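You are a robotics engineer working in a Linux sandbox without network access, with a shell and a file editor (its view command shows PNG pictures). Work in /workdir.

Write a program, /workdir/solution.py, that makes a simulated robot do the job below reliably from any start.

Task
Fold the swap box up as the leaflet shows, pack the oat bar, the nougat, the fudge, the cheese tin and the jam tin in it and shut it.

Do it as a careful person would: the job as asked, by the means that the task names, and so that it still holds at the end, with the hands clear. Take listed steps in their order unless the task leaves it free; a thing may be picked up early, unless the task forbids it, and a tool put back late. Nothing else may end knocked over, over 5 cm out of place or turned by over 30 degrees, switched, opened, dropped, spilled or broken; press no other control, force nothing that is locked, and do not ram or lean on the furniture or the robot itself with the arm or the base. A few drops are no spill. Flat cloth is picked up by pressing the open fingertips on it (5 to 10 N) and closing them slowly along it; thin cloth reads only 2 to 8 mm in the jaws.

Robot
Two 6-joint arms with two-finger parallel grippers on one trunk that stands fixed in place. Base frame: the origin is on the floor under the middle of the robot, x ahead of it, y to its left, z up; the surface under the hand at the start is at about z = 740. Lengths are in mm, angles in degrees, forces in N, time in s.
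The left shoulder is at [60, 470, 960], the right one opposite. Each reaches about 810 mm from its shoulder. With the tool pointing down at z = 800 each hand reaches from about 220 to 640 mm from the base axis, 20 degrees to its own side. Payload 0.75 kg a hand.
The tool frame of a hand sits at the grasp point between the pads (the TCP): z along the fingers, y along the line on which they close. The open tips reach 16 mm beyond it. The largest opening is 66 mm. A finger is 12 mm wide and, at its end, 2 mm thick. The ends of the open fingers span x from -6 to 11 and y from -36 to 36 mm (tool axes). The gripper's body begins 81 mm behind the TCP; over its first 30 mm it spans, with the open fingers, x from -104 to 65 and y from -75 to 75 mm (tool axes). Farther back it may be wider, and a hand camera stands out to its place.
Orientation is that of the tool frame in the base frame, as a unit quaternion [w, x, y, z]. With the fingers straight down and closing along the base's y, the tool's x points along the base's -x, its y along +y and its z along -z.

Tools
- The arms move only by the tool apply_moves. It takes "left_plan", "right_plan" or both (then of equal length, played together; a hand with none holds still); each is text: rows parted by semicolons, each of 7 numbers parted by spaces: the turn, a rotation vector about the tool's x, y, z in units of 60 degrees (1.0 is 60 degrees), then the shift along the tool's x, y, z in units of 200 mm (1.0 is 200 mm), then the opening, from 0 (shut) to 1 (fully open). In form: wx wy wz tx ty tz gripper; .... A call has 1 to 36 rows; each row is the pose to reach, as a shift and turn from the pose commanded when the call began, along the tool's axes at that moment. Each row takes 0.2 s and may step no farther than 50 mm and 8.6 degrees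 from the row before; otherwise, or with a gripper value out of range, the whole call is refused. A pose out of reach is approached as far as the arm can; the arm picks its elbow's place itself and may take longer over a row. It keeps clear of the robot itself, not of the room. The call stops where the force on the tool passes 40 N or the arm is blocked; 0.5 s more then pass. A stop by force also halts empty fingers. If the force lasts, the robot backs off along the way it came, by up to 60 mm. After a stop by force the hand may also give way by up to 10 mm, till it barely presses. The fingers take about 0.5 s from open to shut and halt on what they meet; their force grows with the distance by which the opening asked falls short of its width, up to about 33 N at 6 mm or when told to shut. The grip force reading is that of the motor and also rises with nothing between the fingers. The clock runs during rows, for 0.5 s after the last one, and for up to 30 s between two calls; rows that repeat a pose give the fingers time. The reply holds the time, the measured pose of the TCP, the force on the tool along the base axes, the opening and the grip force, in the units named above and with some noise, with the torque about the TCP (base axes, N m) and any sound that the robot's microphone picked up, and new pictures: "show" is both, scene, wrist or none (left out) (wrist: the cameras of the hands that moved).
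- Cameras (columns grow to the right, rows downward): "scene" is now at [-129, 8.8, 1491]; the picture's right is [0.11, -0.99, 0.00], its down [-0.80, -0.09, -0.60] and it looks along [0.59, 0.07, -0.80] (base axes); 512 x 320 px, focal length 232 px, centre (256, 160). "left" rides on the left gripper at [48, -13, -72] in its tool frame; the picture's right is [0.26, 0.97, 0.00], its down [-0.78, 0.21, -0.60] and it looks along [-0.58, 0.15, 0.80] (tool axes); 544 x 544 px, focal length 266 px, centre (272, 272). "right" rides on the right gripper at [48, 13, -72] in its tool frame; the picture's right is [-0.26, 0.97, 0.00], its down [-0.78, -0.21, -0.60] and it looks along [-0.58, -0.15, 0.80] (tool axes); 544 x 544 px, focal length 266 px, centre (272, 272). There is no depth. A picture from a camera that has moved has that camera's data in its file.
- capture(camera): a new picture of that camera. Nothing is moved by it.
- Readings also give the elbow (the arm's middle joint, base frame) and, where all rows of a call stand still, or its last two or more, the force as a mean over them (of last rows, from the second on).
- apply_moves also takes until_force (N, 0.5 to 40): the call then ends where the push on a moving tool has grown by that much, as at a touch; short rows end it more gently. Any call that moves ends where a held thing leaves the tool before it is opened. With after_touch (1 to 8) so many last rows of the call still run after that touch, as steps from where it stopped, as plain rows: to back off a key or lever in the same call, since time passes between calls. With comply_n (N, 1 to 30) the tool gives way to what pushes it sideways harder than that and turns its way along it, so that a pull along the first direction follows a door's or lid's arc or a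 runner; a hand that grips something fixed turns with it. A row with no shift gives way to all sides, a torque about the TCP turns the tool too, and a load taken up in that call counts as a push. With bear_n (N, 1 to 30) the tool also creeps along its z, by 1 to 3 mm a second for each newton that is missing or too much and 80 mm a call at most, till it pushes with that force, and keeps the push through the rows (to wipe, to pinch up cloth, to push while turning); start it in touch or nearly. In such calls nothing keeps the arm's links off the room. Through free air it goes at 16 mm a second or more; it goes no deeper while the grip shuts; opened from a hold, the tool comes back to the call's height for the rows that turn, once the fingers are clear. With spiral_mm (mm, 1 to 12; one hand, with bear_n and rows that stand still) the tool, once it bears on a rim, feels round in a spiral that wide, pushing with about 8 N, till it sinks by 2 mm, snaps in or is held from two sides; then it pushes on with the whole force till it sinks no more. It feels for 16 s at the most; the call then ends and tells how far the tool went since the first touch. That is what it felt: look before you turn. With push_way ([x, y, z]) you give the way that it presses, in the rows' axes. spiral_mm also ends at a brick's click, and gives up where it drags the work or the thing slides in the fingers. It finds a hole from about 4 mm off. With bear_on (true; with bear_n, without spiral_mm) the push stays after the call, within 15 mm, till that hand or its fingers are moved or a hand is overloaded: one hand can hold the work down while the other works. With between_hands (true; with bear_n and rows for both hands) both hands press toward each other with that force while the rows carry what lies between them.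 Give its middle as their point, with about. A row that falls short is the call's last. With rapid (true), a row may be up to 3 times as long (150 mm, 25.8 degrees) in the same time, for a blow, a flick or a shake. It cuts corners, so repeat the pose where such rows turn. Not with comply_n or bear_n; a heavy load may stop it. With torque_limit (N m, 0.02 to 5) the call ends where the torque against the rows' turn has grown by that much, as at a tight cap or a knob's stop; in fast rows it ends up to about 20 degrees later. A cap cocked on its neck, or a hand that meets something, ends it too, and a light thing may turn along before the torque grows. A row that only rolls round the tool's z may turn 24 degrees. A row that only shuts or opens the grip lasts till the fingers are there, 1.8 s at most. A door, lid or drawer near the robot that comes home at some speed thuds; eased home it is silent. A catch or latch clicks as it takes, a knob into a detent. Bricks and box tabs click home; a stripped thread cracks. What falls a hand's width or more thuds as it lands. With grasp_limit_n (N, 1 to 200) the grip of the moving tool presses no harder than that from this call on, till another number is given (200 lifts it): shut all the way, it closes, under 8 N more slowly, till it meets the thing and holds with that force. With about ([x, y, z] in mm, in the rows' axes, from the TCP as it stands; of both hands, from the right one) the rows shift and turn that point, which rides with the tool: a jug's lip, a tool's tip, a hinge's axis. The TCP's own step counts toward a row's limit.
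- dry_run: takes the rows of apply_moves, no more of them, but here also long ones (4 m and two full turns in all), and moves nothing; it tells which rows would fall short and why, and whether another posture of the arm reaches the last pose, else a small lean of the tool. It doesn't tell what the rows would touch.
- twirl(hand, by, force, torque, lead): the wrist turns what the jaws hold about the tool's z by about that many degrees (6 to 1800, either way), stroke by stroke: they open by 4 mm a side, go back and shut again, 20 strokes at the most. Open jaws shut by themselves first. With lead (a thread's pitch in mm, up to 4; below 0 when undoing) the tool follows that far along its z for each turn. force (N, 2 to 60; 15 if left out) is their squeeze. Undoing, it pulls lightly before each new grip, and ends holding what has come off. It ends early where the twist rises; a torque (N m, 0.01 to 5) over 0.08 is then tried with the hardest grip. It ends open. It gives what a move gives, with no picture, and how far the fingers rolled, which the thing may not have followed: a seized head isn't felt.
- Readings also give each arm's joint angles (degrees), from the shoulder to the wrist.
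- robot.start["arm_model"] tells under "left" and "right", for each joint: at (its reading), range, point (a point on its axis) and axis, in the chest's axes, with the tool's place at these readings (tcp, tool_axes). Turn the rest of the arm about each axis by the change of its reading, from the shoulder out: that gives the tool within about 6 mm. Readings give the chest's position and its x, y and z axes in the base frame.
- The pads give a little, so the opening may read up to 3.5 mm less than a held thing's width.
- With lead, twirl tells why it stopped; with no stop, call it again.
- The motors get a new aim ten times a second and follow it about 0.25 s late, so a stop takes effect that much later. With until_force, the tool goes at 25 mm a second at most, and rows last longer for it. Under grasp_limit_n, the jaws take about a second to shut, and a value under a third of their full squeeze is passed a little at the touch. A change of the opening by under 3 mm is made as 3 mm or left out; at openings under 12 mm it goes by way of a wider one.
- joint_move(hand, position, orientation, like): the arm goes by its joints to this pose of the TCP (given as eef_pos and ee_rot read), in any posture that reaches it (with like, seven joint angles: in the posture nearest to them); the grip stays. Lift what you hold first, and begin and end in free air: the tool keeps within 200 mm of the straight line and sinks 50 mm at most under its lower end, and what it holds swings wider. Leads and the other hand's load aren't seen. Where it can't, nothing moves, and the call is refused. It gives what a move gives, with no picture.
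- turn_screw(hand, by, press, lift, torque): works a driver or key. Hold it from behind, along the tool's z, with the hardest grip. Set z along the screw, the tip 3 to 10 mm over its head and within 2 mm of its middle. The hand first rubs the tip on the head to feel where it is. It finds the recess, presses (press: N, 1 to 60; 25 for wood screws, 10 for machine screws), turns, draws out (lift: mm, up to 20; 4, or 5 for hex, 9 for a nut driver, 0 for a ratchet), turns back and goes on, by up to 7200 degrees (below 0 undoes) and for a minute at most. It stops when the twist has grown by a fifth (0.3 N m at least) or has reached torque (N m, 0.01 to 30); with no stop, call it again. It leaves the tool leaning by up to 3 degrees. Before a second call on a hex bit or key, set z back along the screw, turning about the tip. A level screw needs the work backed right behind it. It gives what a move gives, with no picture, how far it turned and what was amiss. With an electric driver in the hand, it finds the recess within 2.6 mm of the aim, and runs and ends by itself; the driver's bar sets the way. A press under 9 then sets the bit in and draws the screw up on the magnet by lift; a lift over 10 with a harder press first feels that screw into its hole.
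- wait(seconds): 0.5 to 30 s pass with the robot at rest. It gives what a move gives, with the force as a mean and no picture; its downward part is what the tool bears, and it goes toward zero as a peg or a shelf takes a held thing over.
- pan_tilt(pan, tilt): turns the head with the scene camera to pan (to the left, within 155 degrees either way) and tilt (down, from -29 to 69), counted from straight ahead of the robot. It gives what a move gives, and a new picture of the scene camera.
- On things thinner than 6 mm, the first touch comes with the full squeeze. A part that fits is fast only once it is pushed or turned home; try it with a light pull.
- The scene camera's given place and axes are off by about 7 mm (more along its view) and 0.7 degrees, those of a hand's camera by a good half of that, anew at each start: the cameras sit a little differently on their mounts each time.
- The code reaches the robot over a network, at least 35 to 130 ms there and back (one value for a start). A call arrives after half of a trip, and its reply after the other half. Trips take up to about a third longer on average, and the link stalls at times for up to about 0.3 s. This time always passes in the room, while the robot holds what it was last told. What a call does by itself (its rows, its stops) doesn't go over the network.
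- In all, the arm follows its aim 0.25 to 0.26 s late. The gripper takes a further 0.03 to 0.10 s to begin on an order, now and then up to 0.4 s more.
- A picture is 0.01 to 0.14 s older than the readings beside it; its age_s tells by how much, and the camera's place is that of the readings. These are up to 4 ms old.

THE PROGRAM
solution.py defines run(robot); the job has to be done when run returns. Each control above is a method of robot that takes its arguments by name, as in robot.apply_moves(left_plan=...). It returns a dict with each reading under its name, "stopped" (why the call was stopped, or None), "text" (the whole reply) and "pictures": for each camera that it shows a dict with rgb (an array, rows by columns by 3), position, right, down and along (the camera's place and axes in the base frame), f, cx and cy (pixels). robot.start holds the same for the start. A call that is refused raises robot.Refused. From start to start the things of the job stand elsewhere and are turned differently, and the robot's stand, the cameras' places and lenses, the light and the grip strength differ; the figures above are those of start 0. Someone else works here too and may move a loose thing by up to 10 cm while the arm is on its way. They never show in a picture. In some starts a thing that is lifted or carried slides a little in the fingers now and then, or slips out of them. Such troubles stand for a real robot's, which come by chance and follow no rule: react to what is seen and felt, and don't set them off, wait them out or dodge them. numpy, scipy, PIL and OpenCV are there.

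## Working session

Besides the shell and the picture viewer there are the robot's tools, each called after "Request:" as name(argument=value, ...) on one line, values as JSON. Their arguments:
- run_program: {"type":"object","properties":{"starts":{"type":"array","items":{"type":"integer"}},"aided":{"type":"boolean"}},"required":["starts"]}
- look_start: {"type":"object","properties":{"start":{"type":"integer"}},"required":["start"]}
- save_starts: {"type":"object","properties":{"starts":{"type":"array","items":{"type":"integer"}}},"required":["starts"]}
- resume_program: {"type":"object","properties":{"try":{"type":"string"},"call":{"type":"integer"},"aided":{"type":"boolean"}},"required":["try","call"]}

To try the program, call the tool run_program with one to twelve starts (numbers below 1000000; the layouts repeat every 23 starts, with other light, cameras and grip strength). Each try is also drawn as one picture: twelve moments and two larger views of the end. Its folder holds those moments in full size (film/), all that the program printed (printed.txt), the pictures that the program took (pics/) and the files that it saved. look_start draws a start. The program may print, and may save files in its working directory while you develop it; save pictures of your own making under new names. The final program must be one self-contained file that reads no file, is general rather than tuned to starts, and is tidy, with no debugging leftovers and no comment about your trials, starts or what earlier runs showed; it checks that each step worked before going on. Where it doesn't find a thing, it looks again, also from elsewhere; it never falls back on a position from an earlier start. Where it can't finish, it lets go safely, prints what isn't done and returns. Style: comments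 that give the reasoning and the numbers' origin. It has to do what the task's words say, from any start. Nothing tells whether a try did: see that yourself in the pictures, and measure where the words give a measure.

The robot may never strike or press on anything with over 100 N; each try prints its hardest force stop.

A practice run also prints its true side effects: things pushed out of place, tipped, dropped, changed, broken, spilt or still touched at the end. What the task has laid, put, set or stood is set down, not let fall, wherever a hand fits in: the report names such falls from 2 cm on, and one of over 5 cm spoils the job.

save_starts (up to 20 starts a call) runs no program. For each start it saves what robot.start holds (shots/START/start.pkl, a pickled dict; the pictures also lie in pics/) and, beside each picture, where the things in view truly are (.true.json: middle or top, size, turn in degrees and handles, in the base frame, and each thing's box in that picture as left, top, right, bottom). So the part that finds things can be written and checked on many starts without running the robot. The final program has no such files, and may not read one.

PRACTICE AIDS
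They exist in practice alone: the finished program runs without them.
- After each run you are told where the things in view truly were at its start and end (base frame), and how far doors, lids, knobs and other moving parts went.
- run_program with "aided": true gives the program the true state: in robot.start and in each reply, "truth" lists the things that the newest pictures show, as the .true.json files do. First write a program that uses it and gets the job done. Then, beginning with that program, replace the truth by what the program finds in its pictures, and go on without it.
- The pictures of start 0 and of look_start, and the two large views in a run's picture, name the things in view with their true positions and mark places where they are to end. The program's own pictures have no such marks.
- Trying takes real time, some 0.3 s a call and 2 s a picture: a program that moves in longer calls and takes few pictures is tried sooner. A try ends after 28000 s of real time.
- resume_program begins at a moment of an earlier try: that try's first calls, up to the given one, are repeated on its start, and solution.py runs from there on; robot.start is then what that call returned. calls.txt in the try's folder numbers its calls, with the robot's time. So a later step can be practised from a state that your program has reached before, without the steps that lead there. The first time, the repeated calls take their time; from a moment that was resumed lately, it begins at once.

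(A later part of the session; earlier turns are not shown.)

```bash
cd /workdir; cat job.py
```

```text
from arm import *
import model,geo,eye,os
sin=lambda a:np.sin(np.radians(a)); cos=lambda a:np.cos(np.radians(a))
def leanb(tilt,az,roll=0):
    """tool whose fingers lean by tilt toward azimuth az; roll 0: jaws level, big camera ahead"""
    r=rot(Z,az)[:,0]
    return frame(r*sin(tilt)-Z*cos(tilt),np.cross(Z,r))@rot(Z,roll)
class Job:
    def __init__(s,robot):
        s.b=Bot(robot); s.L,s.R=s.b.L,s.b.R; s.m=s.b.mem; s.fake=hasattr(type(robot),'fake'); s.ang=s.m.setdefault('ang',{k:0 for k in model.PANELS})
        s.O,s.B=s.m.get('pose') or boxpose(s.b.last); s.true=s.m.setdefault('true',dict(s.ang))
    def W(s,u,v,z=0): return s.O+s.B@np.array([u,v,z],float)
    def D(s,u,v,z=0): return s.B@np.array([u,v,z],float)
    def loc(s,p): return s.B.T@(p-s.O)
    yaw=property(lambda s:np.degrees(np.arctan2(s.B[1,0],s.B[0,0])))
    x=property(lambda s:np.r_[s.O[:2],s.yaw,[s.ang[k] for k in eye.HINGES]])
    def take(s,x): s.O,s.B=s.m['pose']=np.r_[x[:2],740],rot(Z,x[2]); s.ang.update(zip(eye.HINGES,x[3:]))
    def shot(s,name):
        r=s.b.snap(name); a={'left':s.L,'right':s.R}.get(name); s.truth()
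        return name,r['pictures'][name],a and a.q,a is not None and a.load[2]<-1
    def views(s,shots): return [eye.View(n,p,q,s.m,l) for n,p,q,l in shots]
    def truth(s):
        for k in model.PANELS:
            a=hinge(s.b.last,k)
            if a==a: s.true[k]=a
        for t in s.b.last['truth']:
            if t['name']=='swap box': s.true['tilt']=t['tilt']; O,B=boxpose(s.b.last); s.m['tpose']=np.r_[O[:2],np.degrees(np.arctan2(B[1,0],B[0,0]))]
    def keep(s,tag,**d):
        os.makedirs('looks',exist_ok=True)
        pickle.dump(dict(d,calib=s.m['calib'],tan=s.m['tan'],true=dict(s.true),tpose=s.m.get('tpose'),gauge=s.m.get('gauge'),truth=s.b.last['truth']),open(f'looks/{s.b.n:04d}_{tag}.pkl','wb'))
    def calibrate(s):
        POSES={'left':[(430,70,210,35,-130,140),(280,40,140,25,60,80),(320,250,160,35,150,-170),(340,220,160,40,-70,-80),(490,-20,140,40,-50,90),(390,190,150,35,80,-110),(300,140,160,35,170,-20),(310,30,170,35,-30,-150)],
         'right':[(390,-110,170,30,-60,100),(280,120,140,40,10,140),(520,-90,220,25,60,-80),(310,160,160,40,90,-60),(420,-110,210,40,0,-110),(300,-100,140,35,170,110),(370,-110,130,35,90,130),(380,-100,120,35,180,-80)]}
        d=np.array([410,20,740])-s.b.r.start['pictures']['scene']['position']
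        s.b.call('pan_tilt',pan=np.degrees(np.arctan2(d[1],d[0])),tilt=min(69,np.degrees(np.arctan2(-d[2],np.hypot(*d[:2]))))); shots=[]
        s.park(s.R)
        for a in (s.L,s.R):
            for x,y,z,*lean in POSES[a.h]:
                a.jump(np.array([x,y,740.+z]),leanb(*lean),66); a.go(STAY)
                if not s.fake: shots.append(s.shot(a.h))
            s.park(a)
        if s.fake: return
        shots.insert(0,s.shot('scene')); s.keep('cal',shots=shots); V=s.views(shots); s.take(eye.calibrate(V))
        for a in (s.L,s.R): a.want=(a.p,a.R,a.want[2])
        s.m['gauge']=s.x[:3]-s.m['tpose']
        log('cal',s.x[:3],s.m['tpose'],[f'{v.met}/{v.seen}' for v in V],*s.m['calib'].values(),[round(float(g),2) for _,g in s.m['tan'].values()]); s.b.save()
    def viewpoint(s,a,target,height,R):
        d=R@unit([-.2,0,1]); return target+d*height/d[2]-R@campos(a.h),R,66
    def look(s,tag,a=None,v=0,u=0,height=340,lean=(12,0,0),**unsure):
        if a: s.reach(a,s.viewpoint(a,s.W(u,v),height,leanb(*lean))); a.go(STAY)
        if s.fake: return
        shots=[s.shot(n) for n in ['scene']+[b.h for b in (s.L,s.R) if b is a or np.linalg.norm(b.p-s.O)<250]]
        s.keep(tag,shots=shots,x=s.x,unsure=unsure); s.ang.update({k:s.true[k] for k in eye.HINGES}); V=s.views(shots)
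        x=s.x; x[:3]=s.m['tpose']+s.m['gauge']; x,sp=eye.fit(V,x,np.r_[8,8,3,np.zeros(14)]); s.take(x)
        s.rep(f"look {tag} d{x[:3]-s.m['tpose']-s.m['gauge']} "+' '.join(f'{v.met}/{v.seen}' for v in V))
    def see(s,snap=None):
        if snap: s.look('see')
    def rep(s,tag,a=None,keys=None):
        o=''
        if s.fake: return
        s.truth()
        if a: o=f"e{np.round(s.B.T@(a.p-a.want[0])).astype(int)} F{np.round(s.B.T@a.F).astype(int)} w{a.w:.0f}"
        old=s.m.get('shown',{}); ch=' '.join(f'{k}={v:.0f}' for k,v in s.true.items() if abs(v-old.get(k,0))>1.5 or keys and k in keys); s.m['shown']={k:v if abs(v-old.get(k,0))>1.5 else old.get(k,0) for k,v in s.true.items()}
        log(f"#{s.b.n} {tag} {o} box {s.m['tpose'].round().astype(int)} {ch}")
    def rise(s,a,z=125):
        if a.load[2]<-1: a.bear(2,(a.p,None,None),settle=4); a.by(Z*22,load=0,step=8); a.sync()
        if a.want[0][2]<740+z-5: a.go((np.r_[a.want[0][:2],740+z],None,None),load=0)
    def reach(s,a,pose,z=125):
        p,R,w=pose; top=np.r_[p[:2],max(p[2],740+z)]; s.rise(a,z); q=ik(a.h,top,R)
        if q is None: raise Fail('unreachable')
        if a.other.load[2]>-1 and a.gap([(top,R,w),pose])<100: s.park(a.other)
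        a.jump(top,R,w); a.go(pose)
    def park(s,a): s.rise(a); a.jump(*{'left':([370,330,930 if s.ang.get('lid',0)<10 else 1060],DOWN),'right':([370,-220,900],DOWN)}[a.h])
    def recover(s):
        for a in sorted((s.L,s.R),key=lambda a:-a.p[2]):
            for attempt in range(3):
                try:
                    if a.p[2]<850 and (a is s.L or a.w>3 or a.tip()[2]>752): a.go((None,None,max(a.w,30))); a.by(-a.R[:,2]*25,step=8); s.rise(a)
                    break
                except Fail: pass
    def hold(s,a,u,v,tilt,az,roll,force=17,z=14):
        R=leanb(tilt,az,roll)
        if np.linalg.norm(a.tip()-s.W(u,v,3))>12 or np.abs(a.R-R).max()>.15: s.reach(a,at(s.W(u,v,z),R)); a.land(8 if z<20 else 16)
        a.bear(force,bear_on=True)
    def shift(s,a,pt,to,force=17):
        """slide the box with the holding hand till its point pt lies at to"""
        for attempt in range(2):
            d=np.r_[to,740]-s.W(*pt)
            if np.linalg.norm(d)<6: break
            a.bear(8,settle=3); goal=a.p+d+unit(d)*2; a.bear(8,(goal,None,None),side=unit(d)*4,step=10,settle=2)
            for i in range(4):
                e=(goal-a.p)*[1,1,0]
                if np.linalg.norm(e)<3: break
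                a.bear(8,(a.want[0]+e*.8,None,None),side=unit(d)*4,step=6,settle=1)
            s.O=s.O+d
            a.bear(8,(a.p,None,None),settle=1); a.bear(force,bear_on=True); s.look('shifted')
    def turn(s,yaw1=0):
        """the right hand is the pivot, the left swings the lid"""
        s.see()
        if abs(s.yaw-yaw1)<4: return
        s.R.bear(8,bear_on=True); s.hold(s.L,0,170,15,-40,0,force=8)
        for attempt in range(4):
            s.see(); d=yaw1-s.yaw
            if abs(d)<2: break
            c=s.R.tip(); p=s.L.want[0]; t=s.L.tip(); n=int(abs(d))+1
            s.L.bear(9,*[(p+(rot(Z,d*k/n)-np.eye(3))@((t-c)*[1,1,0]),None,None) for k in range(1,n+1)],side=unit(np.cross(Z,t-c))*np.sign(d)*4,settle=2)
            s.B=rot(Z,d)@s.B; s.O=s.O+(rot(Z,d)-np.eye(3))@((s.O-c)*[1,1,0])
            s.look('turned')
        s.R.bear(17,(s.R.p,None,None),bear_on=True); s.rise(s.L)
    def crease(s,name,h,n,f,lean,goal=163):
        H=s.L; n,T,tip=s.finger(H,h,n,f,lean); e0=s.ang[name]; low=5*sin(lean)
        def arc(t,r,w=66): return T(r*cos(t)+1.5*sin(t),low+1.5+r*sin(t)-1.5*cos(t),0,w)
        s.reach(H,T(55,12,11)); H.land(3); z=tip()[1]
        s.R.bear(18,side=n*3,settle=2,bear_on=True)
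        c=min(12,49*sin(e0)); H.go(T(49*cos(e0),z+49*sin(e0)-c+1,11),STAY,STAY,load=-n*7,step=2); s.rep(f'met {tip()}',H)
        H.go(*[T(49*cos(e),z+49*sin(e)-np.interp(e,(30,65),(c,14)),np.interp(e,(40,75),(11,0))) for e in np.arange(e0+3,66,4)],load=-n*7+Z*2); s.rep(f'up {tip()}',H)
        H.go(arc(75,35),arc(90,35,55),arc(110,37,40),step=8,load=-n*5)
        H.go(*[arc(t,40,30) for t in np.linspace(120,150,4)],step=8,load=-n*4-Z*10)
        for n_,t in ((16,152),(21,160),(25,goal)):
            H.bear(n_,(np.r_[arc(t,42,30)[0][:2],H.want[0][2]],None,None),step=3,settle=6); d,z,_=tip(); got=np.degrees(np.arctan2(z-low-1.5,d))+2; s.rep(f'press {tip()} {got:.0f}',H)
            if s.fake or got>goal-3: break
        H.bear(10,settle=4)
        H.go(*[arc(t,38,30) for t in np.linspace(goal,70,6)],T(30,65,0,30),step=15,load=0); H.sync()
        s.R.bear(17,(s.R.p,None,None),settle=2,bear_on=True)
        s.ang.update({name:.59*(goal-16),name[0]+'fe':-37,name[0]+'be':-37})
    def ear(s,H,su,sv,goal=162,r=30,z=25):
        name={-1:'L',1:'R'}[su]+{-1:'f',1:'b'}[sv]+'e'; s.see(); k=su*sv
        def P(e,side=87,w=0,up=0): return at(s.W(su*(101.5+35/np.tan(np.radians(side))-r*sin(e)),sv*(88+r*cos(e)),z+up),frame(-Z,s.D(k*cos(max(e,-20)),sin(max(e,-20)))),w)
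        e0=s.ang.get(name,0); s0=s.ang.get(name[0]+'s',88)
        s.reach(H,P(e0,s0,36,35))
        H.go(P(e0,s0,36),P(e0,s0),STAY,STAY,step=12,limit=200)
        es=np.linspace(e0,goal,int((goal-e0)/6.5))[1:]
        H.go(*[P(e,up=3) for e in es if e<45],turn=8.2,load=Z*2); s.rep('earmid',H)
        H.go(*[P(e) for e in es if e>=45],turn=8.2,load=0); s.rep('earmax',H)
        H.go(*[P(e) for e in np.linspace(goal,92,10)[1:]],P(90,w=24),STAY,P(90,w=24,up=35),P(90,w=24,up=70),turn=8.2)
        if s.fake: s.ang[name]=85
        s.rep(name)
    def front(s,phase):
        H=s.R; s.see()
        def T(d,z,w=0,a=25,f=-1): return at(s.W(0,-91.5-d,z),frame(s.D(0,sin(a),-cos(a)),s.D(0,1)),w,f)
        def P(fw,top,r=42):
            return np.array([49*cos(fw)+7*cos(fw+top*.3)+(r-7)*cos(fw+top)+2*sin(fw+top),1.5+49*sin(fw)+7*sin(fw+top*.3)+(r-7)*sin(fw+top)-2*cos(fw+top)])
        def two(p,q): return T(*p,np.hypot(*(p-q)),np.degrees(np.arctan2(q[1]-p[1],p[0]-q[0])))
        if phase==0:
            s.reach(H,T(116,14)); H.land(2); z=s.loc(H.tip())[2] if not s.fake else 0; s.rep(f'table{z:.1f}',H)
            H.go(T(116,z+1.5),T(103,z+1.5),T(98,z+6),T(92,z+17),T(82,z+32),T(68,z+44),step=6,load=s.D(0,2)); s.rep('up1',H)
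            H.go(*[T(*P(a,60)) for a in range(20,71,10)],step=8); s.rep('up2',H)
            H.go(T(*P(55,40)),T(70,90),step=12,load=0)
            if s.fake: s.ang.update(fw=30,wt=8,iw=24)
        elif phase==1:
            s.reach(H,T(112,12))
            H.go(*[T(*P(0,t,52.6)+[2,-12]) for t in (30,45,60,75)],*[T(*P(0,t,38)) for t in (90,105,120)],step=8,load=s.D(0,3)); s.rep('top1',H)
            H.drive(*[T(*P(0,t,36)) for t in (135,150)],step=6,load=s.D(0,2,-7),most=14); s.rep('top2',H); s.b.snap('right')
            H.go(*[T(*P(0,t,38)) for t in (120,90,70)],T(70,75),step=12,load=0)
            if s.fake: s.ang.update(fw=18,wt=20,iw=50)
        else:
            p=T(66,5,66,45); s.reach(H,(p[0]-p[1][:,2]*60,*p[1:]),100); H.go(p); s.rep('under',H)
            H.go(T(42,5,66,45),*[T(38*cos(a)+2,38*sin(a),66,45) for a in (30,45,60,72)],T(5,36,66,45),step=8,load=s.D(0,3)); s.rep('up',H); s.b.snap('right')
            o=np.array([5,34.])
            H.drive(*[two(o,P(86,t,36)) for t in (75,95,115)],step=6,load=-Z*7,most=16); s.rep('down1',H); s.b.snap('right')
            H.drive(two(o-[0,4],P(86,135,36)),two(o-[0,12],P(88,155,38)),step=5,most=16); s.rep('down2',H)
            H.go(s.wall(14,0,-82,26),s.wall(5,0,-82,26),step=6,load=0); H.land(); H.bear(3); z=s.loc(H.tip())[2]+1
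            H.go(s.wall(z,-6,-84),STAY,STAY,STAY,load=0,limit=200); s.rep('squeezed',H)
            for a in (6,-10,6,-10,10,-12,0):
                H.go(s.wall(z,a,-87),turn=4)
                if 'click' in s.b.last['text']: s.m['clicks']=s.m.get('clicks',0)+s.b.last['text'].count('click')
                if s.m.get('clicks',0)>=2: H.go(s.wall(z,0,-87)); break
            H.go((None,None,30),STAY,STAY,s.wall(75,0,-87,30)); s.b.snap('right')
            if s.fake: s.ang.update(fw=90,wt=90,iw=90,Ls=90,Rs=90)
        s.rep('front')
    def lidframe(s,bw=None,lid=None):
        bw=s.ang.get('bw',0) if bw is None else bw; lid=s.ang.get('lid',0) if lid is None else lid; S=bw+lid
        return s.W(0,91.5+49.2*cos(bw),1.5+49.2*sin(bw)),s.D(0,cos(S),sin(S)),s.D(0,-sin(S),cos(S))
    def wall(s,z,a=0,v=-88,w=0,u=0): return at(s.W(u,v,z),frame(s.D(0,sin(a),-cos(a)),s.D(0,1)),w)
    def fork(s,p,e,w=66,f=-1):
        """left hand at elevation e; finger f (-1: the one behind the lid) at p"""
        return at(p,frame(-s.D(0,cos(e),sin(e)),s.D(0,sin(e),-cos(e))),w,-f)
    def back(s,top=100,uL=-40,uR=40):
        L,R=s.L,s.R; s.see()
        s.reach(R,s.wall(20,w=36,u=uR)); R.go(s.wall(20,u=uR),STAY,STAY,limit=200)
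        def tipped(a):
            p,M,w=s.wall(20,u=uR); Q=rot(s.D(1,0),a); c=s.W(0,-93,0); return c+Q@(p-c),Q@M,0
        R.go(*[tipped(a) for a in (5,10,15,20)])
        p=s.W(uL,300,98); s.reach(L,s.fork(p+s.D(0,cos(35),sin(35))*60,35)); L.go(s.fork(p,35)); s.b.snap('scene')
        R.go(*[tipped(a) for a in (15,10,5,0,-3)],load=-Z*8); s.rep('untipped',R)
        def P(S):
            h,t,n=s.lidframe(min(S,90),max(S-90,0)); return s.fork(h+t*183-n*2+s.D(uL,0),min(S+8,85))
        L.go(*[P(S) for S in np.arange(30,top+1,5)]); s.rep('raised',L); s.b.snap('scene')
        L.go(*[P(S) for S in np.arange(top,24,-8)]); p=L.want; L.go((p[0]+s.D(0,8,-12),None,None),(p[0]+s.D(0,75,15),None,None))
        R.go(tipped(0),load=0); R.go((None,None,40),STAY,STAY); s.rise(R)
        if s.fake: s.ang.update(bw=26,lid=0)
        s.b.snap('scene'); s.rep('back')
    def flip(s,H,poses):
        """jaws are symmetric: the half turn that keeps the last joint farthest from its ends"""
        def worst(M):
            q=ik(H.h,poses[0][0],poses[0][1]@M); m=0
            for p,R,w in poses: q=near(H.h,p,R@M,q); m=max(m,abs(q[5]))
            low=min((P[10:,2]-r[10:]).min() for P,r in [geo.spheres(H.h,p,R@M,w/66) for p,R,w in poses])-740
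            deck=min((np.hypot(np.maximum(P[:,0]-175,0),np.maximum(P[:,2]-833,0))-r).min() for P,r in [geo.spheres(H.h,p,R@M,w/66) for p,R,w in poses])
            return max(m-160,15-deck,-H.gap([(p,R@M,w) for p,R,w in poses]),50-low)
        return min((np.eye(3),rot(Z,180)),key=worst)
    def squeeze(s,H,name,h,t,U,n,r=25,depth=28,e0=60,lean=12,off=0,out=0):
        """h: top end of the hinge, t: along it toward the hand, U: where the panel points when flat, n: where it points at 90"""
        M=np.eye(3)
        def Q(A,B,a=-depth,w=None,k=1,du=0,dn=off):
            A,B=[h+t*a+U*(p[0]+du)+n*(p[1]+dn) for p in (A,B)]
            return at((A+B)/2,frame(n*sin(lean*k)-t*cos(lean*k),B-A)@M,min(66,np.linalg.norm(B-A)) if w is None else w)
        on=lambda e:(r*cos(e)+3*sin(e),r*sin(e)-3*cos(e))
        first=(-10,-32),(on(e0)[0]+20,r-7); last=(-r,-3),(-r,15)
        M=s.flip(H,[Q(*first,du=out),Q(*last)])
        s.reach(H,Q(*first,45,66,du=out,dn=0),z=60); H.go(Q(*first,w=66,du=out,dn=0),Q(*first,w=66,dn=0),step=15); s.rep('in',H)
        H.go(Q((-14,-5),(on(e0)[0]+18,r-3)),step=6,turn=5); s.rep('caught',H)
        H.drive(Q((-20,-5),on(92)),Q((-r,-3),on(125),k=.5),step=6,turn=5,tol=5,most=8); s.rep('pushed',H)
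        H.go(Q((-r,-3),on(145),w=0,k=0),Q(*last,w=0,k=0),STAY,STAY,STAY,load=0,limit=200); s.rep('squeezed',H)
        H.go(Q(*last,w=30,k=0),Q((0,-30),(0,36),dn=0,k=0),Q((out,-30),(out,36),dn=0,k=0),Q((out,-30),(out,36),55,dn=0,k=0),step=15)
        if s.fake: s.ang[name]=88
        s.b.snap('scene'); s.rep(name)
    def earsq(s,H,su,sv):
        s.see(); s.squeeze(H,{-1:'L',1:'R'}[su]+{-1:'f',1:'b'}[sv]+'e',s.W(su*101.5,sv*88,48),Z,s.D(0,sv),s.D(-su,0),r=34,e0=72,lean=0)
    def wing(s,su,goal=125):
        H=s.L; name={-1:'Lw',1:'Rw'}[su]; s.see(['scene']); h,t,n=s.lidframe(); U=s.D(su,0); h=h+U*96; M=np.eye(3)
        def P(e,w=0,a=152,r=26): return at(h+t*a+(U*cos(e)+n*sin(e))*r,frame(-t,U*sin(e)-n*cos(e))@M,w)
        e0=s.ang.get(name,0); M=s.flip(H,[P(e) for e in np.linspace(e0,goal,5)])
        s.reach(H,P(e0,66,215)); H.go(P(e0,66),P(e0),STAY,STAY,step=15,limit=200)
        H.go(*[P(e) for e in np.linspace(e0,goal,18)[1:]],turn=8.2); s.rep('twist',H); s.b.snap('scene')
        H.go(*[P(e) for e in np.linspace(goal,70,8)[1:]],P(70,30),STAY,P(70,30,235),turn=8.2); s.b.snap('scene'); s.rep('let go',H)
        if s.fake: s.ang[name]=65
        h,t,n=s.lidframe(); s.squeeze(H,name,h+U*96+t*170,t,U,n,off=10,out=24,lean=3)
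    def flap(s,goal=115):
        H=s.L; s.see(['scene']); b0,l0=s.ang.get('bw',0),s.ang.get('lid',0)
        def P(e,bw,lid,w=0,r=14):
            h,t,n=s.lidframe(bw,lid); return s.fork(h+t*172.3+(t*cos(e)+n*sin(e))*r,bw+lid+e,w,0)
        e0=s.ang.get('flap',0)
        s.reach(H,P(e0,b0,l0,66,70)); H.go(P(e0,b0,l0,66),P(e0,b0,l0),STAY,STAY,step=15,limit=200)
        path=[P(e0+(goal-e0)*k,b0+(24-b0)*k,l0+(3-l0)*k) for k in np.linspace(0,1,17)]
        H.go(*path[1:],turn=8.2); s.rep('flapmax',H); s.b.snap('scene')
        H.go(P(85,25,2),P(58,26,0),P(58,26,0,40),STAY,P(58,26,0,40,75),turn=8.2)
        if s.fake: s.ang.update(flap=55,bw=24,lid=0)
        s.rep('flap')
    def pack(s,name,u,v,width,lean,force):
        H=s.R; s.see(['scene'])
        t=[t for t in s.b.last['truth'] if t['name']==name][0]; c=np.array(t['centre'],float)
        az=90 if 'tin' in name else (t['yaw'])%180
        R=leanb(lean,az); p=np.r_[c[:2],744.]+R[:,2]*[1,1,0]*4
        s.reach(H,at(p+Z*30,R,min(66,width+24)),z=100); H.go(at(p,R,min(66,width+24)),step=12)
        H.go((None,None,0),limit=force); w=H.w; s.rep(f'grip{name}',H)
        R=leanb(lean,90+s.yaw); q=s.W(u,v,7)+R[:,2]*[1,1,0]*6
        H.by(Z*75); back=s.D(0,-12*(v>0)); H.go(at(q+back+Z*70,R),at(q+back+Z*10,R),at(q+Z*6,R),step=20); s.rep('over',H)
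        H.land(3); s.rep('down',H)
        H.go((None,None,min(66,w+8)),STAY,load=0); H.by(Z*70,step=15); H.sync(); s.see(['scene'])
        for t in s.b.last['truth']:
            if t['name']==name: log(name,s.loc(np.array(t['centre'])),t['yaw'])
    def close(s):
        L,R=s.L,s.R; s.see(['scene']); b0,l0=s.ang['bw'],s.ang['lid']
        s.hold(R,0,-10,32,90,180,force=17); s.rep('held',R)
        def U(bw,lid,e,a=105,gap=3):
            h,t,n=s.lidframe(bw,lid); return at(h+t*a-n*gap,leanb(90-e,s.yaw-90))
        p=U(b0,l0,22,152,12); s.reach(L,(p[0]+s.D(0,55,15),*p[1:]),z=170); L.go(p); s.rep('behind',L)
        L.go(*[U(b0+(90-b0)*k,l0+(8-l0)*k,22+4*k,152-45*k) for k in np.linspace(0,1,10)],step=12); s.b.snap('scene'); s.rep('bw up',L)
        L.go(*[U(90,l,26+l/6) for l in (16,24,32,38)],step=12); s.b.snap('scene'); s.rep('raised',L)
        R.bear(2,(R.p,None,None),settle=4); R.go(at(s.W(0,-14,16),leanb(32,90,180)),at(s.W(0,-52,44),leanb(45,90,180)),at(s.W(0,-85,60),leanb(48,90,180)),at(s.W(0,-135,70),leanb(48,90,180)),load=0,step=15); R.sync(); s.b.snap('scene'); s.rep('R out',L)
        L.go(*[U(90,l,e) for l,e in ((40,32),(50,36),(60,40),(66,42))],step=10); s.b.snap('scene'); s.rep('lowered',L)
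        def J(S,f=None,lean=30,gap=3.5,a=28,b=28):
            h,t,n=s.lidframe(90,S-90); C=h+t*172.3; A=C-t*a-n*gap
            if f is None: return at(A,frame(s.D(0,sin(lean),-cos(lean)),s.D(0,1))@M)
            B=C+(t*cos(f)+n*sin(f))*b+(t*sin(f)-n*cos(f))*3.5; d=A-B
            return at((A+B)/2,frame(np.cross(d,s.D(1,0)),d)@M,np.linalg.norm(d))
        M=np.eye(3) if leanb(30,90,90)[:,1]@s.D(0,1)>0 else rot(Z,180)
        R.go(at(s.W(0,-130,160),J(156)[1]),J(156,gap=35),J(161),step=20); s.b.snap('scene'); s.rep('R on lid',R)
        L.go(U(90,66,42,gap=50),at(s.W(0,135,110),L.want[1])); s.b.snap('scene'); s.rep('L off',R)
        Rl=leanb(10,-90+s.yaw,180)
        L.jump(*at(s.W(0,135,110),Rl)); L.go(at(s.W(0,125,12),Rl),at(s.W(0,100,12),Rl),step=15); s.rep('L near',L); L.land(8); L.bear(22,side=s.D(0,-8),bear_on=True); s.b.snap('scene'); s.rep('L stop',L)
        R.go(J(161,lean=10),J(161,20),J(161,50),step=8,turn=5); s.rep('R jaws',R)
        R.drive(*[J(161,f) for f in (65,80,95,112)],step=5,turn=5,load=s.D(0,8),most=20); s.b.snap('scene'); s.rep('flap in',R)
        R.go(J(166,112),J(171,112),step=4); s.b.snap('scene'); s.rep('down',R)
        R.go(J(171,90),J(172,55),J(173,30),step=5,turn=5,load=0); s.b.snap('scene'); s.rep('B out',R)
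        R.go(J(176,10),J(179,0),step=5); R.land(12); s.b.snap('scene'); s.rep('pressed',R)
        R.bear(20); s.b.snap('scene'); s.rep('pressed20',R)
        s.rise(R); s.rise(L); s.b.snap('scene'); s.rep('free')
    def finger(s,H,h,n,f,lean):
        """poses of the open hand's outer finger beside the hinge through h"""
        n=s.D(*n); t=np.cross(n,Z); h=s.W(*h); t=t*np.sign(t@(h-[60,470*SIDE[H.h],0]))
        R=frame(t*sin(lean)-Z*cos(lean),n*f)
        def T(d,z,tilt=8,w=66,along=0): return at(h+n*d+Z*z+t*along,rot(np.cross(Z,n),tilt)@R,w,f)
        def tip(): p=H.tip(f)-h; return np.array([p@n,p[2],p@t])
        return n,T,tip
    def edge(s,H,name,h,n,length,f,N,lean,top=33):
        G=H.other; n,T,tip=s.finger(H,h,n,f,lean)
        s.reach(H,T(length+6,12)); H.land(3); a=tip()
        G.bear(18,side=n*3,settle=3,bear_on=True)
        H.bear(5,T(length-1,a[1]),side=-n*8,step=1.5,settle=4); d,z,t=b=tip()
        H.go(*[T(d,z+k,along=t) for k in (0,0,0,.3,.6,.9,1.2,1.5,2,2.5,3)],load=-n*8)
        if N>9: G.bear(18,side=n*(N-5),settle=3,bear_on=True)
        H.go(*[STAY]*4,load=-n*N); d,_,t=c=tip(); g=G.tip(); got=0
        for lo,hi in ((5,top*.55),(top*.6,top*.8),(top*.85,top)):
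            H.go(*[T(d-length+length*cos(e),z+length*sin(e),along=t) for e in np.linspace(lo,hi,int((hi-lo)*length/90)+2)],load=-n*N+Z*3.5*49/length)
            e=tip(); r=np.hypot(e[0]-d+length-(G.tip()-g)@n,e[1]-z); s.rep(f'{name} N{N} '+(f'{a} {b} {c} ' if lo==5 else '')+f'{e} r{r:.0f}',H)
            if r<length-9: break
            got=np.degrees(np.arcsin((e[1]-z)/length))
        G.bear(17,side=n*3,settle=1,bear_on=True)
        H.go(T(length+8,tip()[1]+4),load=0,step=4); H.go(T(length+8,50)); H.sync()
        G.bear(17,(G.p,None,None),settle=2,bear_on=True)
        if s.fake: got=top
        s.ang[name]=max(s.ang[name],.59*(got-16)); return got
```

```bash
cd /workdir; cat eye.py; cat geo.py; cat fake.py
```

```text
import numpy as np, cv2
from lib import fk,SIDE
from scipy.spatial.transform import Rotation as Rot
Z=np.array([0,0,1.]); TABLE=740.
def turned(v):
    """rotation matrix of a rotation vector in degrees"""
    return cv2.Rodrigues(np.radians(np.array(v,float)))[0]
def mirrored(P,su=-1,sv=1): return [(su*u,sv*v) for u,v in P]
def both(P): return P+mirrored(P)[::-1]
SIDE_=[(101.5,-88.5),(150.5,-88.5),(150.5,88.5),(101.5,88.5)]
EAR=[(104.5,88.5),(104.5,143.5),(138.5,143.5),(148.5,125),(148.5,88.5)]
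FEAR=[(104.5,-88.5),(104.5,-147),(138.5,-147),(148.5,-125),(148.5,-88.5)]
WING=[(97,147),(107,149.5),(117,157),(126,168),(133,182),(137,195),(137,292),(97,307)]
PANELS={'base':(None,None,None,both([(101.5,-91.5),(101.5,91.5)])),
 'Rs':('base',(101.5,0),(1,0),SIDE_),'Ls':('base',(-101.5,0),(-1,0),mirrored(SIDE_)),
 'Rbe':('Rs',(125,88.5),(0,1),EAR),'Lbe':('Ls',(-125,88.5),(0,1),mirrored(EAR)),
 'Rfe':('Rs',(125,-88.5),(0,-1),FEAR),'Lfe':('Ls',(-125,-88.5),(0,-1),mirrored(FEAR)),
 'fw':('base',(0,-91.5),(0,-1),both([(103,-91.5),(103,-140.5)])),
 'wt':('fw',(0,-140.5),(0,-1),both([(99,-140.5),(99,-147.4)])),
 'iw':('wt',(0,-147.4),(0,-1),both([(98,-147.4),(96,-193)])),
 'bw':('base',(0,91.5),(0,1),both([(101.5,91.5),(101.5,140.7)])),
 'lid':('bw',(0,140.7),(0,1),both([(97,140.7),(97,313)])),
 'flap':('lid',(0,313),(0,1),both([(92,313),(80,355)])),
 'Rw':('lid',(97,230),(1,0),WING),'Lw':('lid',(-97,230),(-1,0),mirrored(WING))}
NAMES=list(PANELS); HINGES=NAMES[1:]
def outline_samples(pitch=7):
    """rows: panel, u, v, outward normal (2), kind (0 cut edge, else the index of the hinge)"""
    rows=[]
    for i,(name,(parent,h,n,P)) in enumerate(PANELS.items()):
        P=np.array(P,float); c=P.mean(0)
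        for a,b in zip(P,np.roll(P,-1,0)):
            d=b-a; L=np.hypot(*d); out=np.array([d[1],-d[0]])/L; out*=np.sign(out@(a-c))
            if any(k[0]==name and abs((a-k[1])@k[2])+abs((b-k[1])@k[2])<.1 for k in PANELS.values()): continue
            hinge=parent and abs((a-h)@n)+abs((b-h)@n)<.1; m=max(1,int(L/pitch))
            rows+=[(i,*(a+d*(k+.5)/m),*out,i if hinge else 0) for k in range(m)]
    rows=np.array(rows)
    rows[(rows[:,2]==-193)&(np.abs(np.abs(rows[:,1])-55.5)<17.5),2]=-196
    return rows
S=outline_samples(); OWN=S[:,0].astype(int); CREASE=S[:,5]>0
def halfplanes(P):
    P=np.array(P,float); d=np.roll(P,-1,0)-P; n=np.c_[d[:,1],-d[:,0]]/np.hypot(*d.T)[:,None]
    n*=np.sign(((P-P.mean(0))*n).sum(1))[:,None]; return n,(n*P).sum(1)
BOUNDS=[halfplanes(p[3]) for p in PANELS.values()]
SLABS=[np.array([(u,v,z) for u,v in p[3] for z in (-1.5,1.5)]) for p in PANELS.values()]
def frames(x):
    """x: place (2), yaw, hinge angles. Rotation and origin of each panel's mid-plane"""
    R=[turned(Z*x[2])]; t=[np.array([x[0],x[1],TABLE+1.5])]
    for a,(parent,h,n,_) in zip(x[3:],list(PANELS.values())[1:]):
        k=NAMES.index(parent); Q=turned([n[1]*a,-n[0]*a,0]); h=np.array([*h,0])
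        R.append(R[k]@Q); t.append(R[k]@(h-Q@h)+t[k])
    return np.array(R),np.array(t)
def hits(F,eye,P,grow=0):
    """for rays from the eye through P: the distance to each panel in units of the way to P (inf: missed)"""
    out=[]
    for R,t,(n,d) in zip(*F,BOUNDS):
        e=(eye-t)@R; r=(P-eye)@R; s=-e[2]/(r[:,2]+1e-9); uv=e[:2]+r[:,:2]*s[:,None]
        out.append(np.where((s>0)&((uv@n.T-d).max(1)<grow),s,np.inf))
    return np.array(out)
def skew(v): return np.cross(np.eye(3),v)
SPREAD={'scene':[6,6,6,.8,.8,.8],**{h:[1,.5,.7,2.5,2.5,2.5,6,6,2,3,3,4,.4,.4,.4] for h in SIDE}}
TAN=np.array([.6,.8],np.float32); ACROSS=np.array([.8,-.6],np.float32)
class View:
    def __init__(s,name,pic,q,mem,loaded=False):
        s.name=name; s.mem=mem; s.q=q; s.rgb=pic['rgb']; s.f=pic['f']; s.c=np.array([pic['cx'],pic['cy']])-.5
        s.given=np.array(pic['position'],float),np.c_[pic['right'],pic['down'],pic['along']]
        s.x=np.zeros(6); s.sigma=np.repeat((.7,.05) if name=='scene' else (2.5,1) if loaded else (1,.25),3); s.place()
        im=np.log(cv2.GaussianBlur(s.rgb.astype(np.float32),(0,0),.7)+4)
        s.lum=im.mean(2); s.hue=np.dstack([im[...,0]-im[...,1],im[...,1]-im[...,2]]); s.colours()
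    def place(s):
        c=s.mem['calib'][s.name]; p,R=s.given
        if s.name=='scene': s.p0=s.pivot=p+c[:3]; s.R0=turned(c[3:])@R; s.A=np.eye(6); return
        t,T=fk(s.name,s.q); s.pivot,Q=fk(s.name,s.q+c[:6]); s.pivot=s.pivot+c[6:9]
        s.p0=s.pivot+Q@(T.T@(p-t)+c[9:12]); s.R0=Q@turned(c[12:])@T.T@R; k=np.pi/180
        J=fk(s.name,s.q+c[:6],True); J[:3]*=1000*k
        s.A=np.c_[J,np.eye(6)[:,:3],np.block([[Q,skew(s.p0-s.pivot)@Q*k],[0*Q,Q]])]
    def pose(s,x=None):
        x=s.x if x is None else x; Q=turned(x[3:]); return s.pivot+Q@(s.p0-s.pivot)+x[:3],Q@s.R0
    def project(s,P,x=None):
        p,R=s.pose(x); d=(P-p)@R; return s.c+s.f*d[...,:2]/np.maximum(d[...,2:],1)
    def ray(s,uv):
        p,R=s.pose(); uv=(np.array(uv,float)-s.c)/s.f; return np.concatenate([uv,np.ones_like(uv[...,:1])],-1)@R.T
    def onto(s,uv,z=TABLE):
        p=s.pose()[0]; d=s.ray(uv); return p+d*(z-p[2])/d[...,2:]
    def at(s,im,uv,fill=0):
        uv=uv.astype(np.float32); return cv2.remap(im,uv[...,0],uv[...,1],cv2.INTER_LINEAR,borderValue=fill)
    def colours(s):
        if s.name not in s.mem['tan']:
            P=np.stack(np.meshgrid(np.arange(250,570,5.),np.arange(-150,400,5.),TABLE),-1)[:,:,0]; uv=s.project(P)
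            hue,lum=s.at(s.hue,uv).reshape(-1,2),s.at(s.lum,uv).ravel(); hue=hue[lum>np.percentile(lum,90)-.9]; t=hue@TAN
            lo,hi=np.percentile(t,(8,92)); card,table=np.median(hue[t>(lo+hi)/2],0),np.median(hue[t<(lo+hi)/2],0)
            s.mem['tan'][s.name]=card,(card-table)@TAN
        card,gap=s.mem['tan'][s.name]; rel=s.hue-card; t=rel@TAN/gap
        s.card=(np.clip(1+t,0,1)*np.clip(2-np.abs(rel@ACROSS)/.1,0,1)*np.clip(3-t*2.5,0,1)).astype(np.float32)
        s.level=np.percentile(s.lum[s.card>.85],60) if (s.card>.85).any() else s.lum.mean()
        s.card*=np.clip((s.lum-s.level+1.3)/.3,0,1)
        dark=((s.card<.6)&(s.lum<s.level-.2)).astype(np.uint8)
        dark=cv2.morphologyEx(dark,cv2.MORPH_OPEN,np.ones((4,4)))
        s.free=1-cv2.dilate(dark,np.ones((5,5))).astype(np.float32)
    def silhouette(s,F,k=2):
        im=np.zeros(s.lum[::k,::k].shape,np.uint8); eye,Rc=s.pose()
        for R,t,P in zip(*F,SLABS):
            P=P@R.T+t
            if ((P-eye)@Rc[:,2]).min()>15: cv2.fillConvexPoly(im,cv2.convexHull(np.round(s.project(P)*16/k).astype(np.int32)),1,shift=4)
        return im
    def edges(s,F,pick=None,inside=True):
        """the outline points that this camera can see: index, point in the panel, pixel, outward normal, kind, mm a pixel"""
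        i=np.arange(len(S)) if pick is None else np.flatnonzero(pick); R,t=F[0][OWN[i]],F[1][OWN[i]]; eye,Rc=s.pose()
        out=R[:,:,0]*S[i,3:4]+R[:,:,1]*S[i,4:5]; up=R[:,:,2]; P=t+R[:,:,0]*S[i,1:2]+R[:,:,1]*S[i,2:3]; sight=P-eye
        face=-np.sign((sight*up).sum(1)); far=np.sign((sight*out).sum(1))
        q=np.c_[S[i,1:3],1.5*face*np.where(CREASE[i],1,far)]; P=P+up*q[:,2:]
        uv=s.project(P); tangent=s.project(P+np.cross(up,out))-uv; n=tangent[:,::-1]*[1,-1]; n/=np.hypot(*n.T)[:,None]+1e-9
        n*=np.sign((n*(s.project(P+out)-uv)).sum(1))[:,None]; depth=(P-eye)@Rc[:,2]
        H=hits(F,eye,P,1); H[OWN[i],np.arange(len(i))]=np.inf
        ok=(depth>20)&(H.min(0)>1-5/np.linalg.norm(sight,axis=1))&((uv>0).all(1)&(uv<s.c*2).all(1)|(not inside))&(np.hypot(*tangent.T)*depth/s.f>.25)
        backed=np.isfinite(hits(F,eye,eye+s.ray(uv+n*3))).any(0)
        kind=np.where(backed,np.where(CREASE[i],2,1),0)
        return [a[ok] for a in (i,q,uv,n,kind,depth/s.f)]
    def response(s,uv,n,kind,scale,reach):
        """edge strength (0..1) at each pixel along the normals"""
        k=np.arange(-reach-2,reach+3); t=n[:,::-1]*[1,-1]
        def profile(im,wide=1): return np.mean([s.at(im,uv[:,None]+n[:,None]*k[:,None]+t[:,None]*d*wide) for d in (-1.5,0,1.5)],0)
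        card,lum,free=profile(s.card),profile(s.lum),profile(s.free)
        step=lambda a:(a[:,:-4]+a[:,1:-3]-a[:,3:-1]-a[:,4:])/2
        rim=np.clip(step(card)/.8,0,1)
        shade=np.tanh(np.abs(step(lum))/.2)*np.minimum(card[:,:-4],card[:,4:])
        clear=np.minimum(free[:,:-4],free[:,4:])>.9
        return np.where(kind[:,None]==0,rim,shade*.6)*clear,clear
def find(v,x,span,swing):
    """coarse search for the box's place: its panels should cover card and have table round them"""
    x=np.array(x,float); F=frames(x); i,q,uv,n,kind,scale=v.edges(F,inside=False); rim=kind==0
    P=(np.einsum('nij,nj->ni',F[0][OWN[i]],q)+F[1][OWN[i]])[rim][::2]-[*x[:2],0]; n=n[rim][::2]
    g=np.arange(-span,span+1,8.); G=np.stack(np.meshgrid(g+x[0],g+x[1],0),-1).reshape(-1,1,3)
    k=12/np.median(scale); sure=cv2.GaussianBlur((v.card*2-1)*v.free,(0,0),k/2); best=-9
    for a in np.arange(-swing,swing+1,3.):
        uv=v.project(P@turned(Z*a).T+G); score=(v.at(sure,uv-n*k)-v.at(sure,uv+n*k)).mean(1)
        if score.max()>best: best=score.max(); place=[*G[score.argmax(),0,:2],x[2]+a]
    x[:3]=place
    return x
def fit(views,x0,sigma,reaches=(16,12,8,5,3,3),x=None,calibrate=False,pick=None):
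    x=np.array(x0 if x is None else x,float); free=np.flatnonzero(sigma>0); m=len(free); calib=views[0].mem['calib']
    cams=list(calib) if calibrate else []; prior=1/np.concatenate([sigma[free]]+[v.sigma for v in views]+[SPREAD[c] for c in cams])**2
    N=len(prior); first=dict(zip(cams,np.cumsum([m+6*len(views)]+[len(calib[c]) for c in cams])))
    for reach in reaches:
        F=frames(x); moved=[frames(x+.01*np.eye(len(x))[k]) for k in free]
        off=np.concatenate([(x-x0)[free]]+[v.x for v in views]+[calib[c] for c in cams]); rows=[np.zeros((0,N+3))]
        for j,v in enumerate(views):
            i,q,uv,n,kind,scale=v.edges(F,pick); v.seen=v.met=0
            if len(i)<3: continue
            wide=max(2,min(40,int(round(reach/np.median(scale)))))
            r,clear=v.response(uv,n,kind,scale,wide); k=np.arange(-wide,wide+1)
            r[kind>(reach<=8)]=0
            best=(r*np.exp(-.5*(k/wide)**2))[:,1:-1].argmax(1)+1; a,b,c=[r[np.arange(len(i)),best+d] for d in (-1,0,1)]
            e=k[best]+np.clip((c-a)/(2*np.maximum(2*b-a-c,1e-3)),-1,1); ok=b>.2
            place=lambda F:np.einsum('nij,nj->ni',F[0][OWN[i]],q)+F[1][OWN[i]]
            J=np.zeros((len(i),N)); P=place(F)
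            for c_,G in enumerate(moved): J[:,c_]=((v.project(place(G))-uv)*n).sum(1)*100
            K=J[:,m+6*j:][:,:6]=np.array([((v.project(P,v.x+.01*d)-uv)*n).sum(1)*100 for d in np.eye(6)]).T
            if calibrate: J[:,first[v.name]:][:,:v.A.shape[1]]=K@v.A
            noise=np.hypot(.6*scale,np.where(kind==0,.6,1.5))
            rows.append(np.c_[J*scale[:,None],e*scale,b/(2*noise)**2,noise][ok])
            rim=(kind==0)&clear[:,wide]; v.seen=rim.sum(); v.met=(rim&ok&(np.abs(e)*scale<2+noise)).sum()
        rows=np.concatenate(rows); J=rows[:,:N]; e,w,noise=rows[:,N:].T; d=np.zeros(N)
        for tol in (reach,reach/2,reach/3,reach/4):
            k=w/(1+((e-J@d)/np.maximum(tol,noise*1.5))**2)**2; A=J.T*k@J+np.diag(prior); d=np.linalg.solve(A,J.T*k@e-prior*off)
        x[free]+=d[:m]
        for c in cams: calib[c]=calib[c]+d[first[c]:][:len(calib[c])]
        for j,v in enumerate(views): v.x=v.x+d[m+6*j:][:6]; v.place()
    spread=np.zeros(len(x)); spread[free]=np.sqrt(np.diag(np.linalg.inv(A))[:m])
    return x,spread
def calibrate(views):
    """views: the scene first, then the hands' views of the flat blank"""
    x=find(views[0],np.r_[390,65,8,np.zeros(14)],140,45); sigma=np.r_[30,30,10,np.zeros(14)]
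    x0,_=fit(views[:1],x,sigma)
    return fit(views,x0,sigma,(40,40,25,16,8,5,3,3),calibrate=True)[0]
def draw(v,x,scale=1):
    im=cv2.resize(v.rgb[:,:,::-1].copy(),None,fx=scale,fy=scale,interpolation=cv2.INTER_CUBIC)
    i,q,uv,n,kind,_=v.edges(frames(x))
    for p,k in zip((uv+.5)*scale-.5,kind): cv2.circle(im,tuple(np.round(p*4).astype(int).tolist()),4,[(0,0,255),(255,0,0),(0,255,0)][k],-1,cv2.LINE_AA,2)
    return im
from lib import *
def spheres(h,p,R,g):
    w=33*g; S=[]
    for s in(-1,1):
        for z,r in((11,5),(-3,9),(-22,15),(-45,20),(-68,18)): S.append((0,s*(w+r*.45),z,r))
    S+=[(0,y,-93,16) for y in range(-60,61,20)]
    S+=[(0,0,-125,36),(0,0,-150,36),(-83,0,-122,29),(-52,0,-135,22),(52,-13*SIDE[h],-80,15),(30,-13*SIDE[h],-85,10),(0,0,-185,35),(0,0,-215,35)]
    S=np.array(S,float); P=p+S[:,:3]@R.T; r=S[:,3]
    q=ik(h,p,R)
    if q is not None:
        a=np.radians(q[1]+OFF); E=np.array([60,470*SIDE[h],960.])+rot([0,0,1],q[0])@np.array([np.sin(a),0,np.cos(a)])*L1
        Wp=p-R[:,2]*200; P=np.r_[P,[Wp+(E-Wp)*k/6 for k in range(1,7)]]; r=np.r_[r,[28]*6]
    return P,r
def gap(a,b):
    (P,r),(Q,s)=a,b
    return (np.linalg.norm(P[:,None]-Q[None],axis=2)-r[:,None]-s[None]).min()
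"""offline stand-in: follows commands exactly, warns on reach / joint limits / hand clearance"""
import sys,os,json,copy; sys.path.insert(0,'/workdir')
from geo import *
class Fake:
    class Refused(Exception): pass
    fake=True; said={}
    def __init__(s,start=0):
        s.start=pickle.load(open(f'/workdir/shots/{start}/start.pkl','rb'))
        s.start['truth']=json.load(open(f'/workdir/shots/{start}/pics/000_scene.true.json'))['things']
        s.st={h:[np.array(s.start[h+'_eef_pos']),q2R(s.start[h+'_ee_rot']),1.] for h in SIDE}; s.n=0; s.t=0; s.log=[]; s.q={h:ik(h,*s.st[h][:2]) for h in SIDE}
    def chk(s,w):
        from arm import near
        for h in SIDE:
            p,R,g=s.st[h]
            if ik(h,p,R) is None: w['reach '+h]=p; continue
            q=s.q[h]=near(h,p,R,s.q[h])
            if q[1]>68 or q[2]<11 or abs(q[3])>175 or q[4]>122 or q[4]<-100 or abs(q[5])>172: w['joint '+h]=q
            P,r=spheres(h,p,R,g); z=(P[10:,2]-r[10:]).min()-740
            if z<22: w['table '+h]=min(z,w.get('table '+h,99))
            z=(P[:,2]-r+999*(P[:,1]+r<400)).min()-740
            if z<55: w['parts '+h]=min(z,w.get('parts '+h,99))
            d=np.hypot(np.maximum(P[:,0]-175,0),np.maximum(P[:,2]-833,0))-r
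            if d.min()<8: w['deck '+h]=min(d.min(),w.get('deck '+h,99))
        s.log.append((s.n,copy.deepcopy(s.st)))
        d=gap(*[spheres(h,*s.st[h]) for h in SIDE])
        if d<15 and d<w.get('hands',[99])[0]:
            (P,r),(Q,t)=[spheres(h,*s.st[h]) for h in SIDE]; D=np.linalg.norm(P[:,None]-Q[None],axis=2)-r[:,None]-t[None]; w['hands']=[d,*np.unravel_index(D.argmin(),D.shape)]
    def rep(s,w):
        s.n+=1
        for k,v in w.items():
            if s.n-s.said.get(k,-99)>6: print('  WARN call',s.n,sys._getframe(4).f_code.co_name,k,np.round(v,0))
            s.said[k]=s.n
        r=dict(s.start); r.update(stopped=None,text='',t=s.t)
        for h in SIDE:
            p,R,g=s.st[h]; q=s.q[h]; k=-SIDE[h]
            r.update({h+'_eef_pos':p,h+'_ee_rot':R2q(R),h+'_grip_width':66*g,h+'_joint angles':[k*q[0],q[1],0,q[2],k*q[3],q[4],k*q[5]]})
        return r
    def apply_moves(s,left_plan=None,right_plan=None,**kw):
        pl={h:np.array([[float(v) for v in r.split()] for r in t.split(';')]) for h,t in(('left',left_plan),('right',right_plan)) if t}
        s0=copy.deepcopy(s.st); w={}
        for i in range(len(next(iter(pl.values())))):
            for h,rows in pl.items():
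                p,R,g=s0[h]; r=rows[i]; s.st[h]=[p+R@r[3:6]*200,R@Rot.from_rotvec(np.radians(r[:3]*60)).as_matrix(),r[6]]
                if 'bear_n' in kw:
                    p,R,g=s.st[h]; p[2]+=743-min((p+R@[0,k*33*g,16])[2] for k in(-1,1))
            s.chk(w); s.t+=.2
        s.t+=.5
        return s.rep(w)
    def joint_move(s,hand,position,orientation,like=None):
        k=-SIDE[hand]; s.st[hand][:2]=np.array(position),q2R(orientation); s.q[hand]=np.array([k*like[0],like[1],like[3],k*like[4],like[5],k*like[6]]); w={}; s.chk(w); s.t+=2
        return s.rep(w)
    def capture(s,camera): return dict(s.start)
    def wait(s,seconds): return s.rep({})
    def pan_tilt(s,**kw): return s.rep({})
if __name__=='__main__':
    import runpy,builtins
    os.makedirs('/tmp/fk',exist_ok=True); os.chdir('/tmp/fk')
    pr=print
    if 'v' not in sys.argv: builtins.print=lambda *a,**k: pr(*a,**k) if k or a and ('WARN c' in str(a[0]) or 'FAIL' in str(a[0])) else None
    f=Fake(int(sys.argv[1]) if len(sys.argv)>1 else 0); runpy.run_path('/workdir/solution.py')['run'](f); pr('calls',f.n,'t',f.t); pickle.dump(f.log,open('/tmp/fk/log.pkl','wb'))
```

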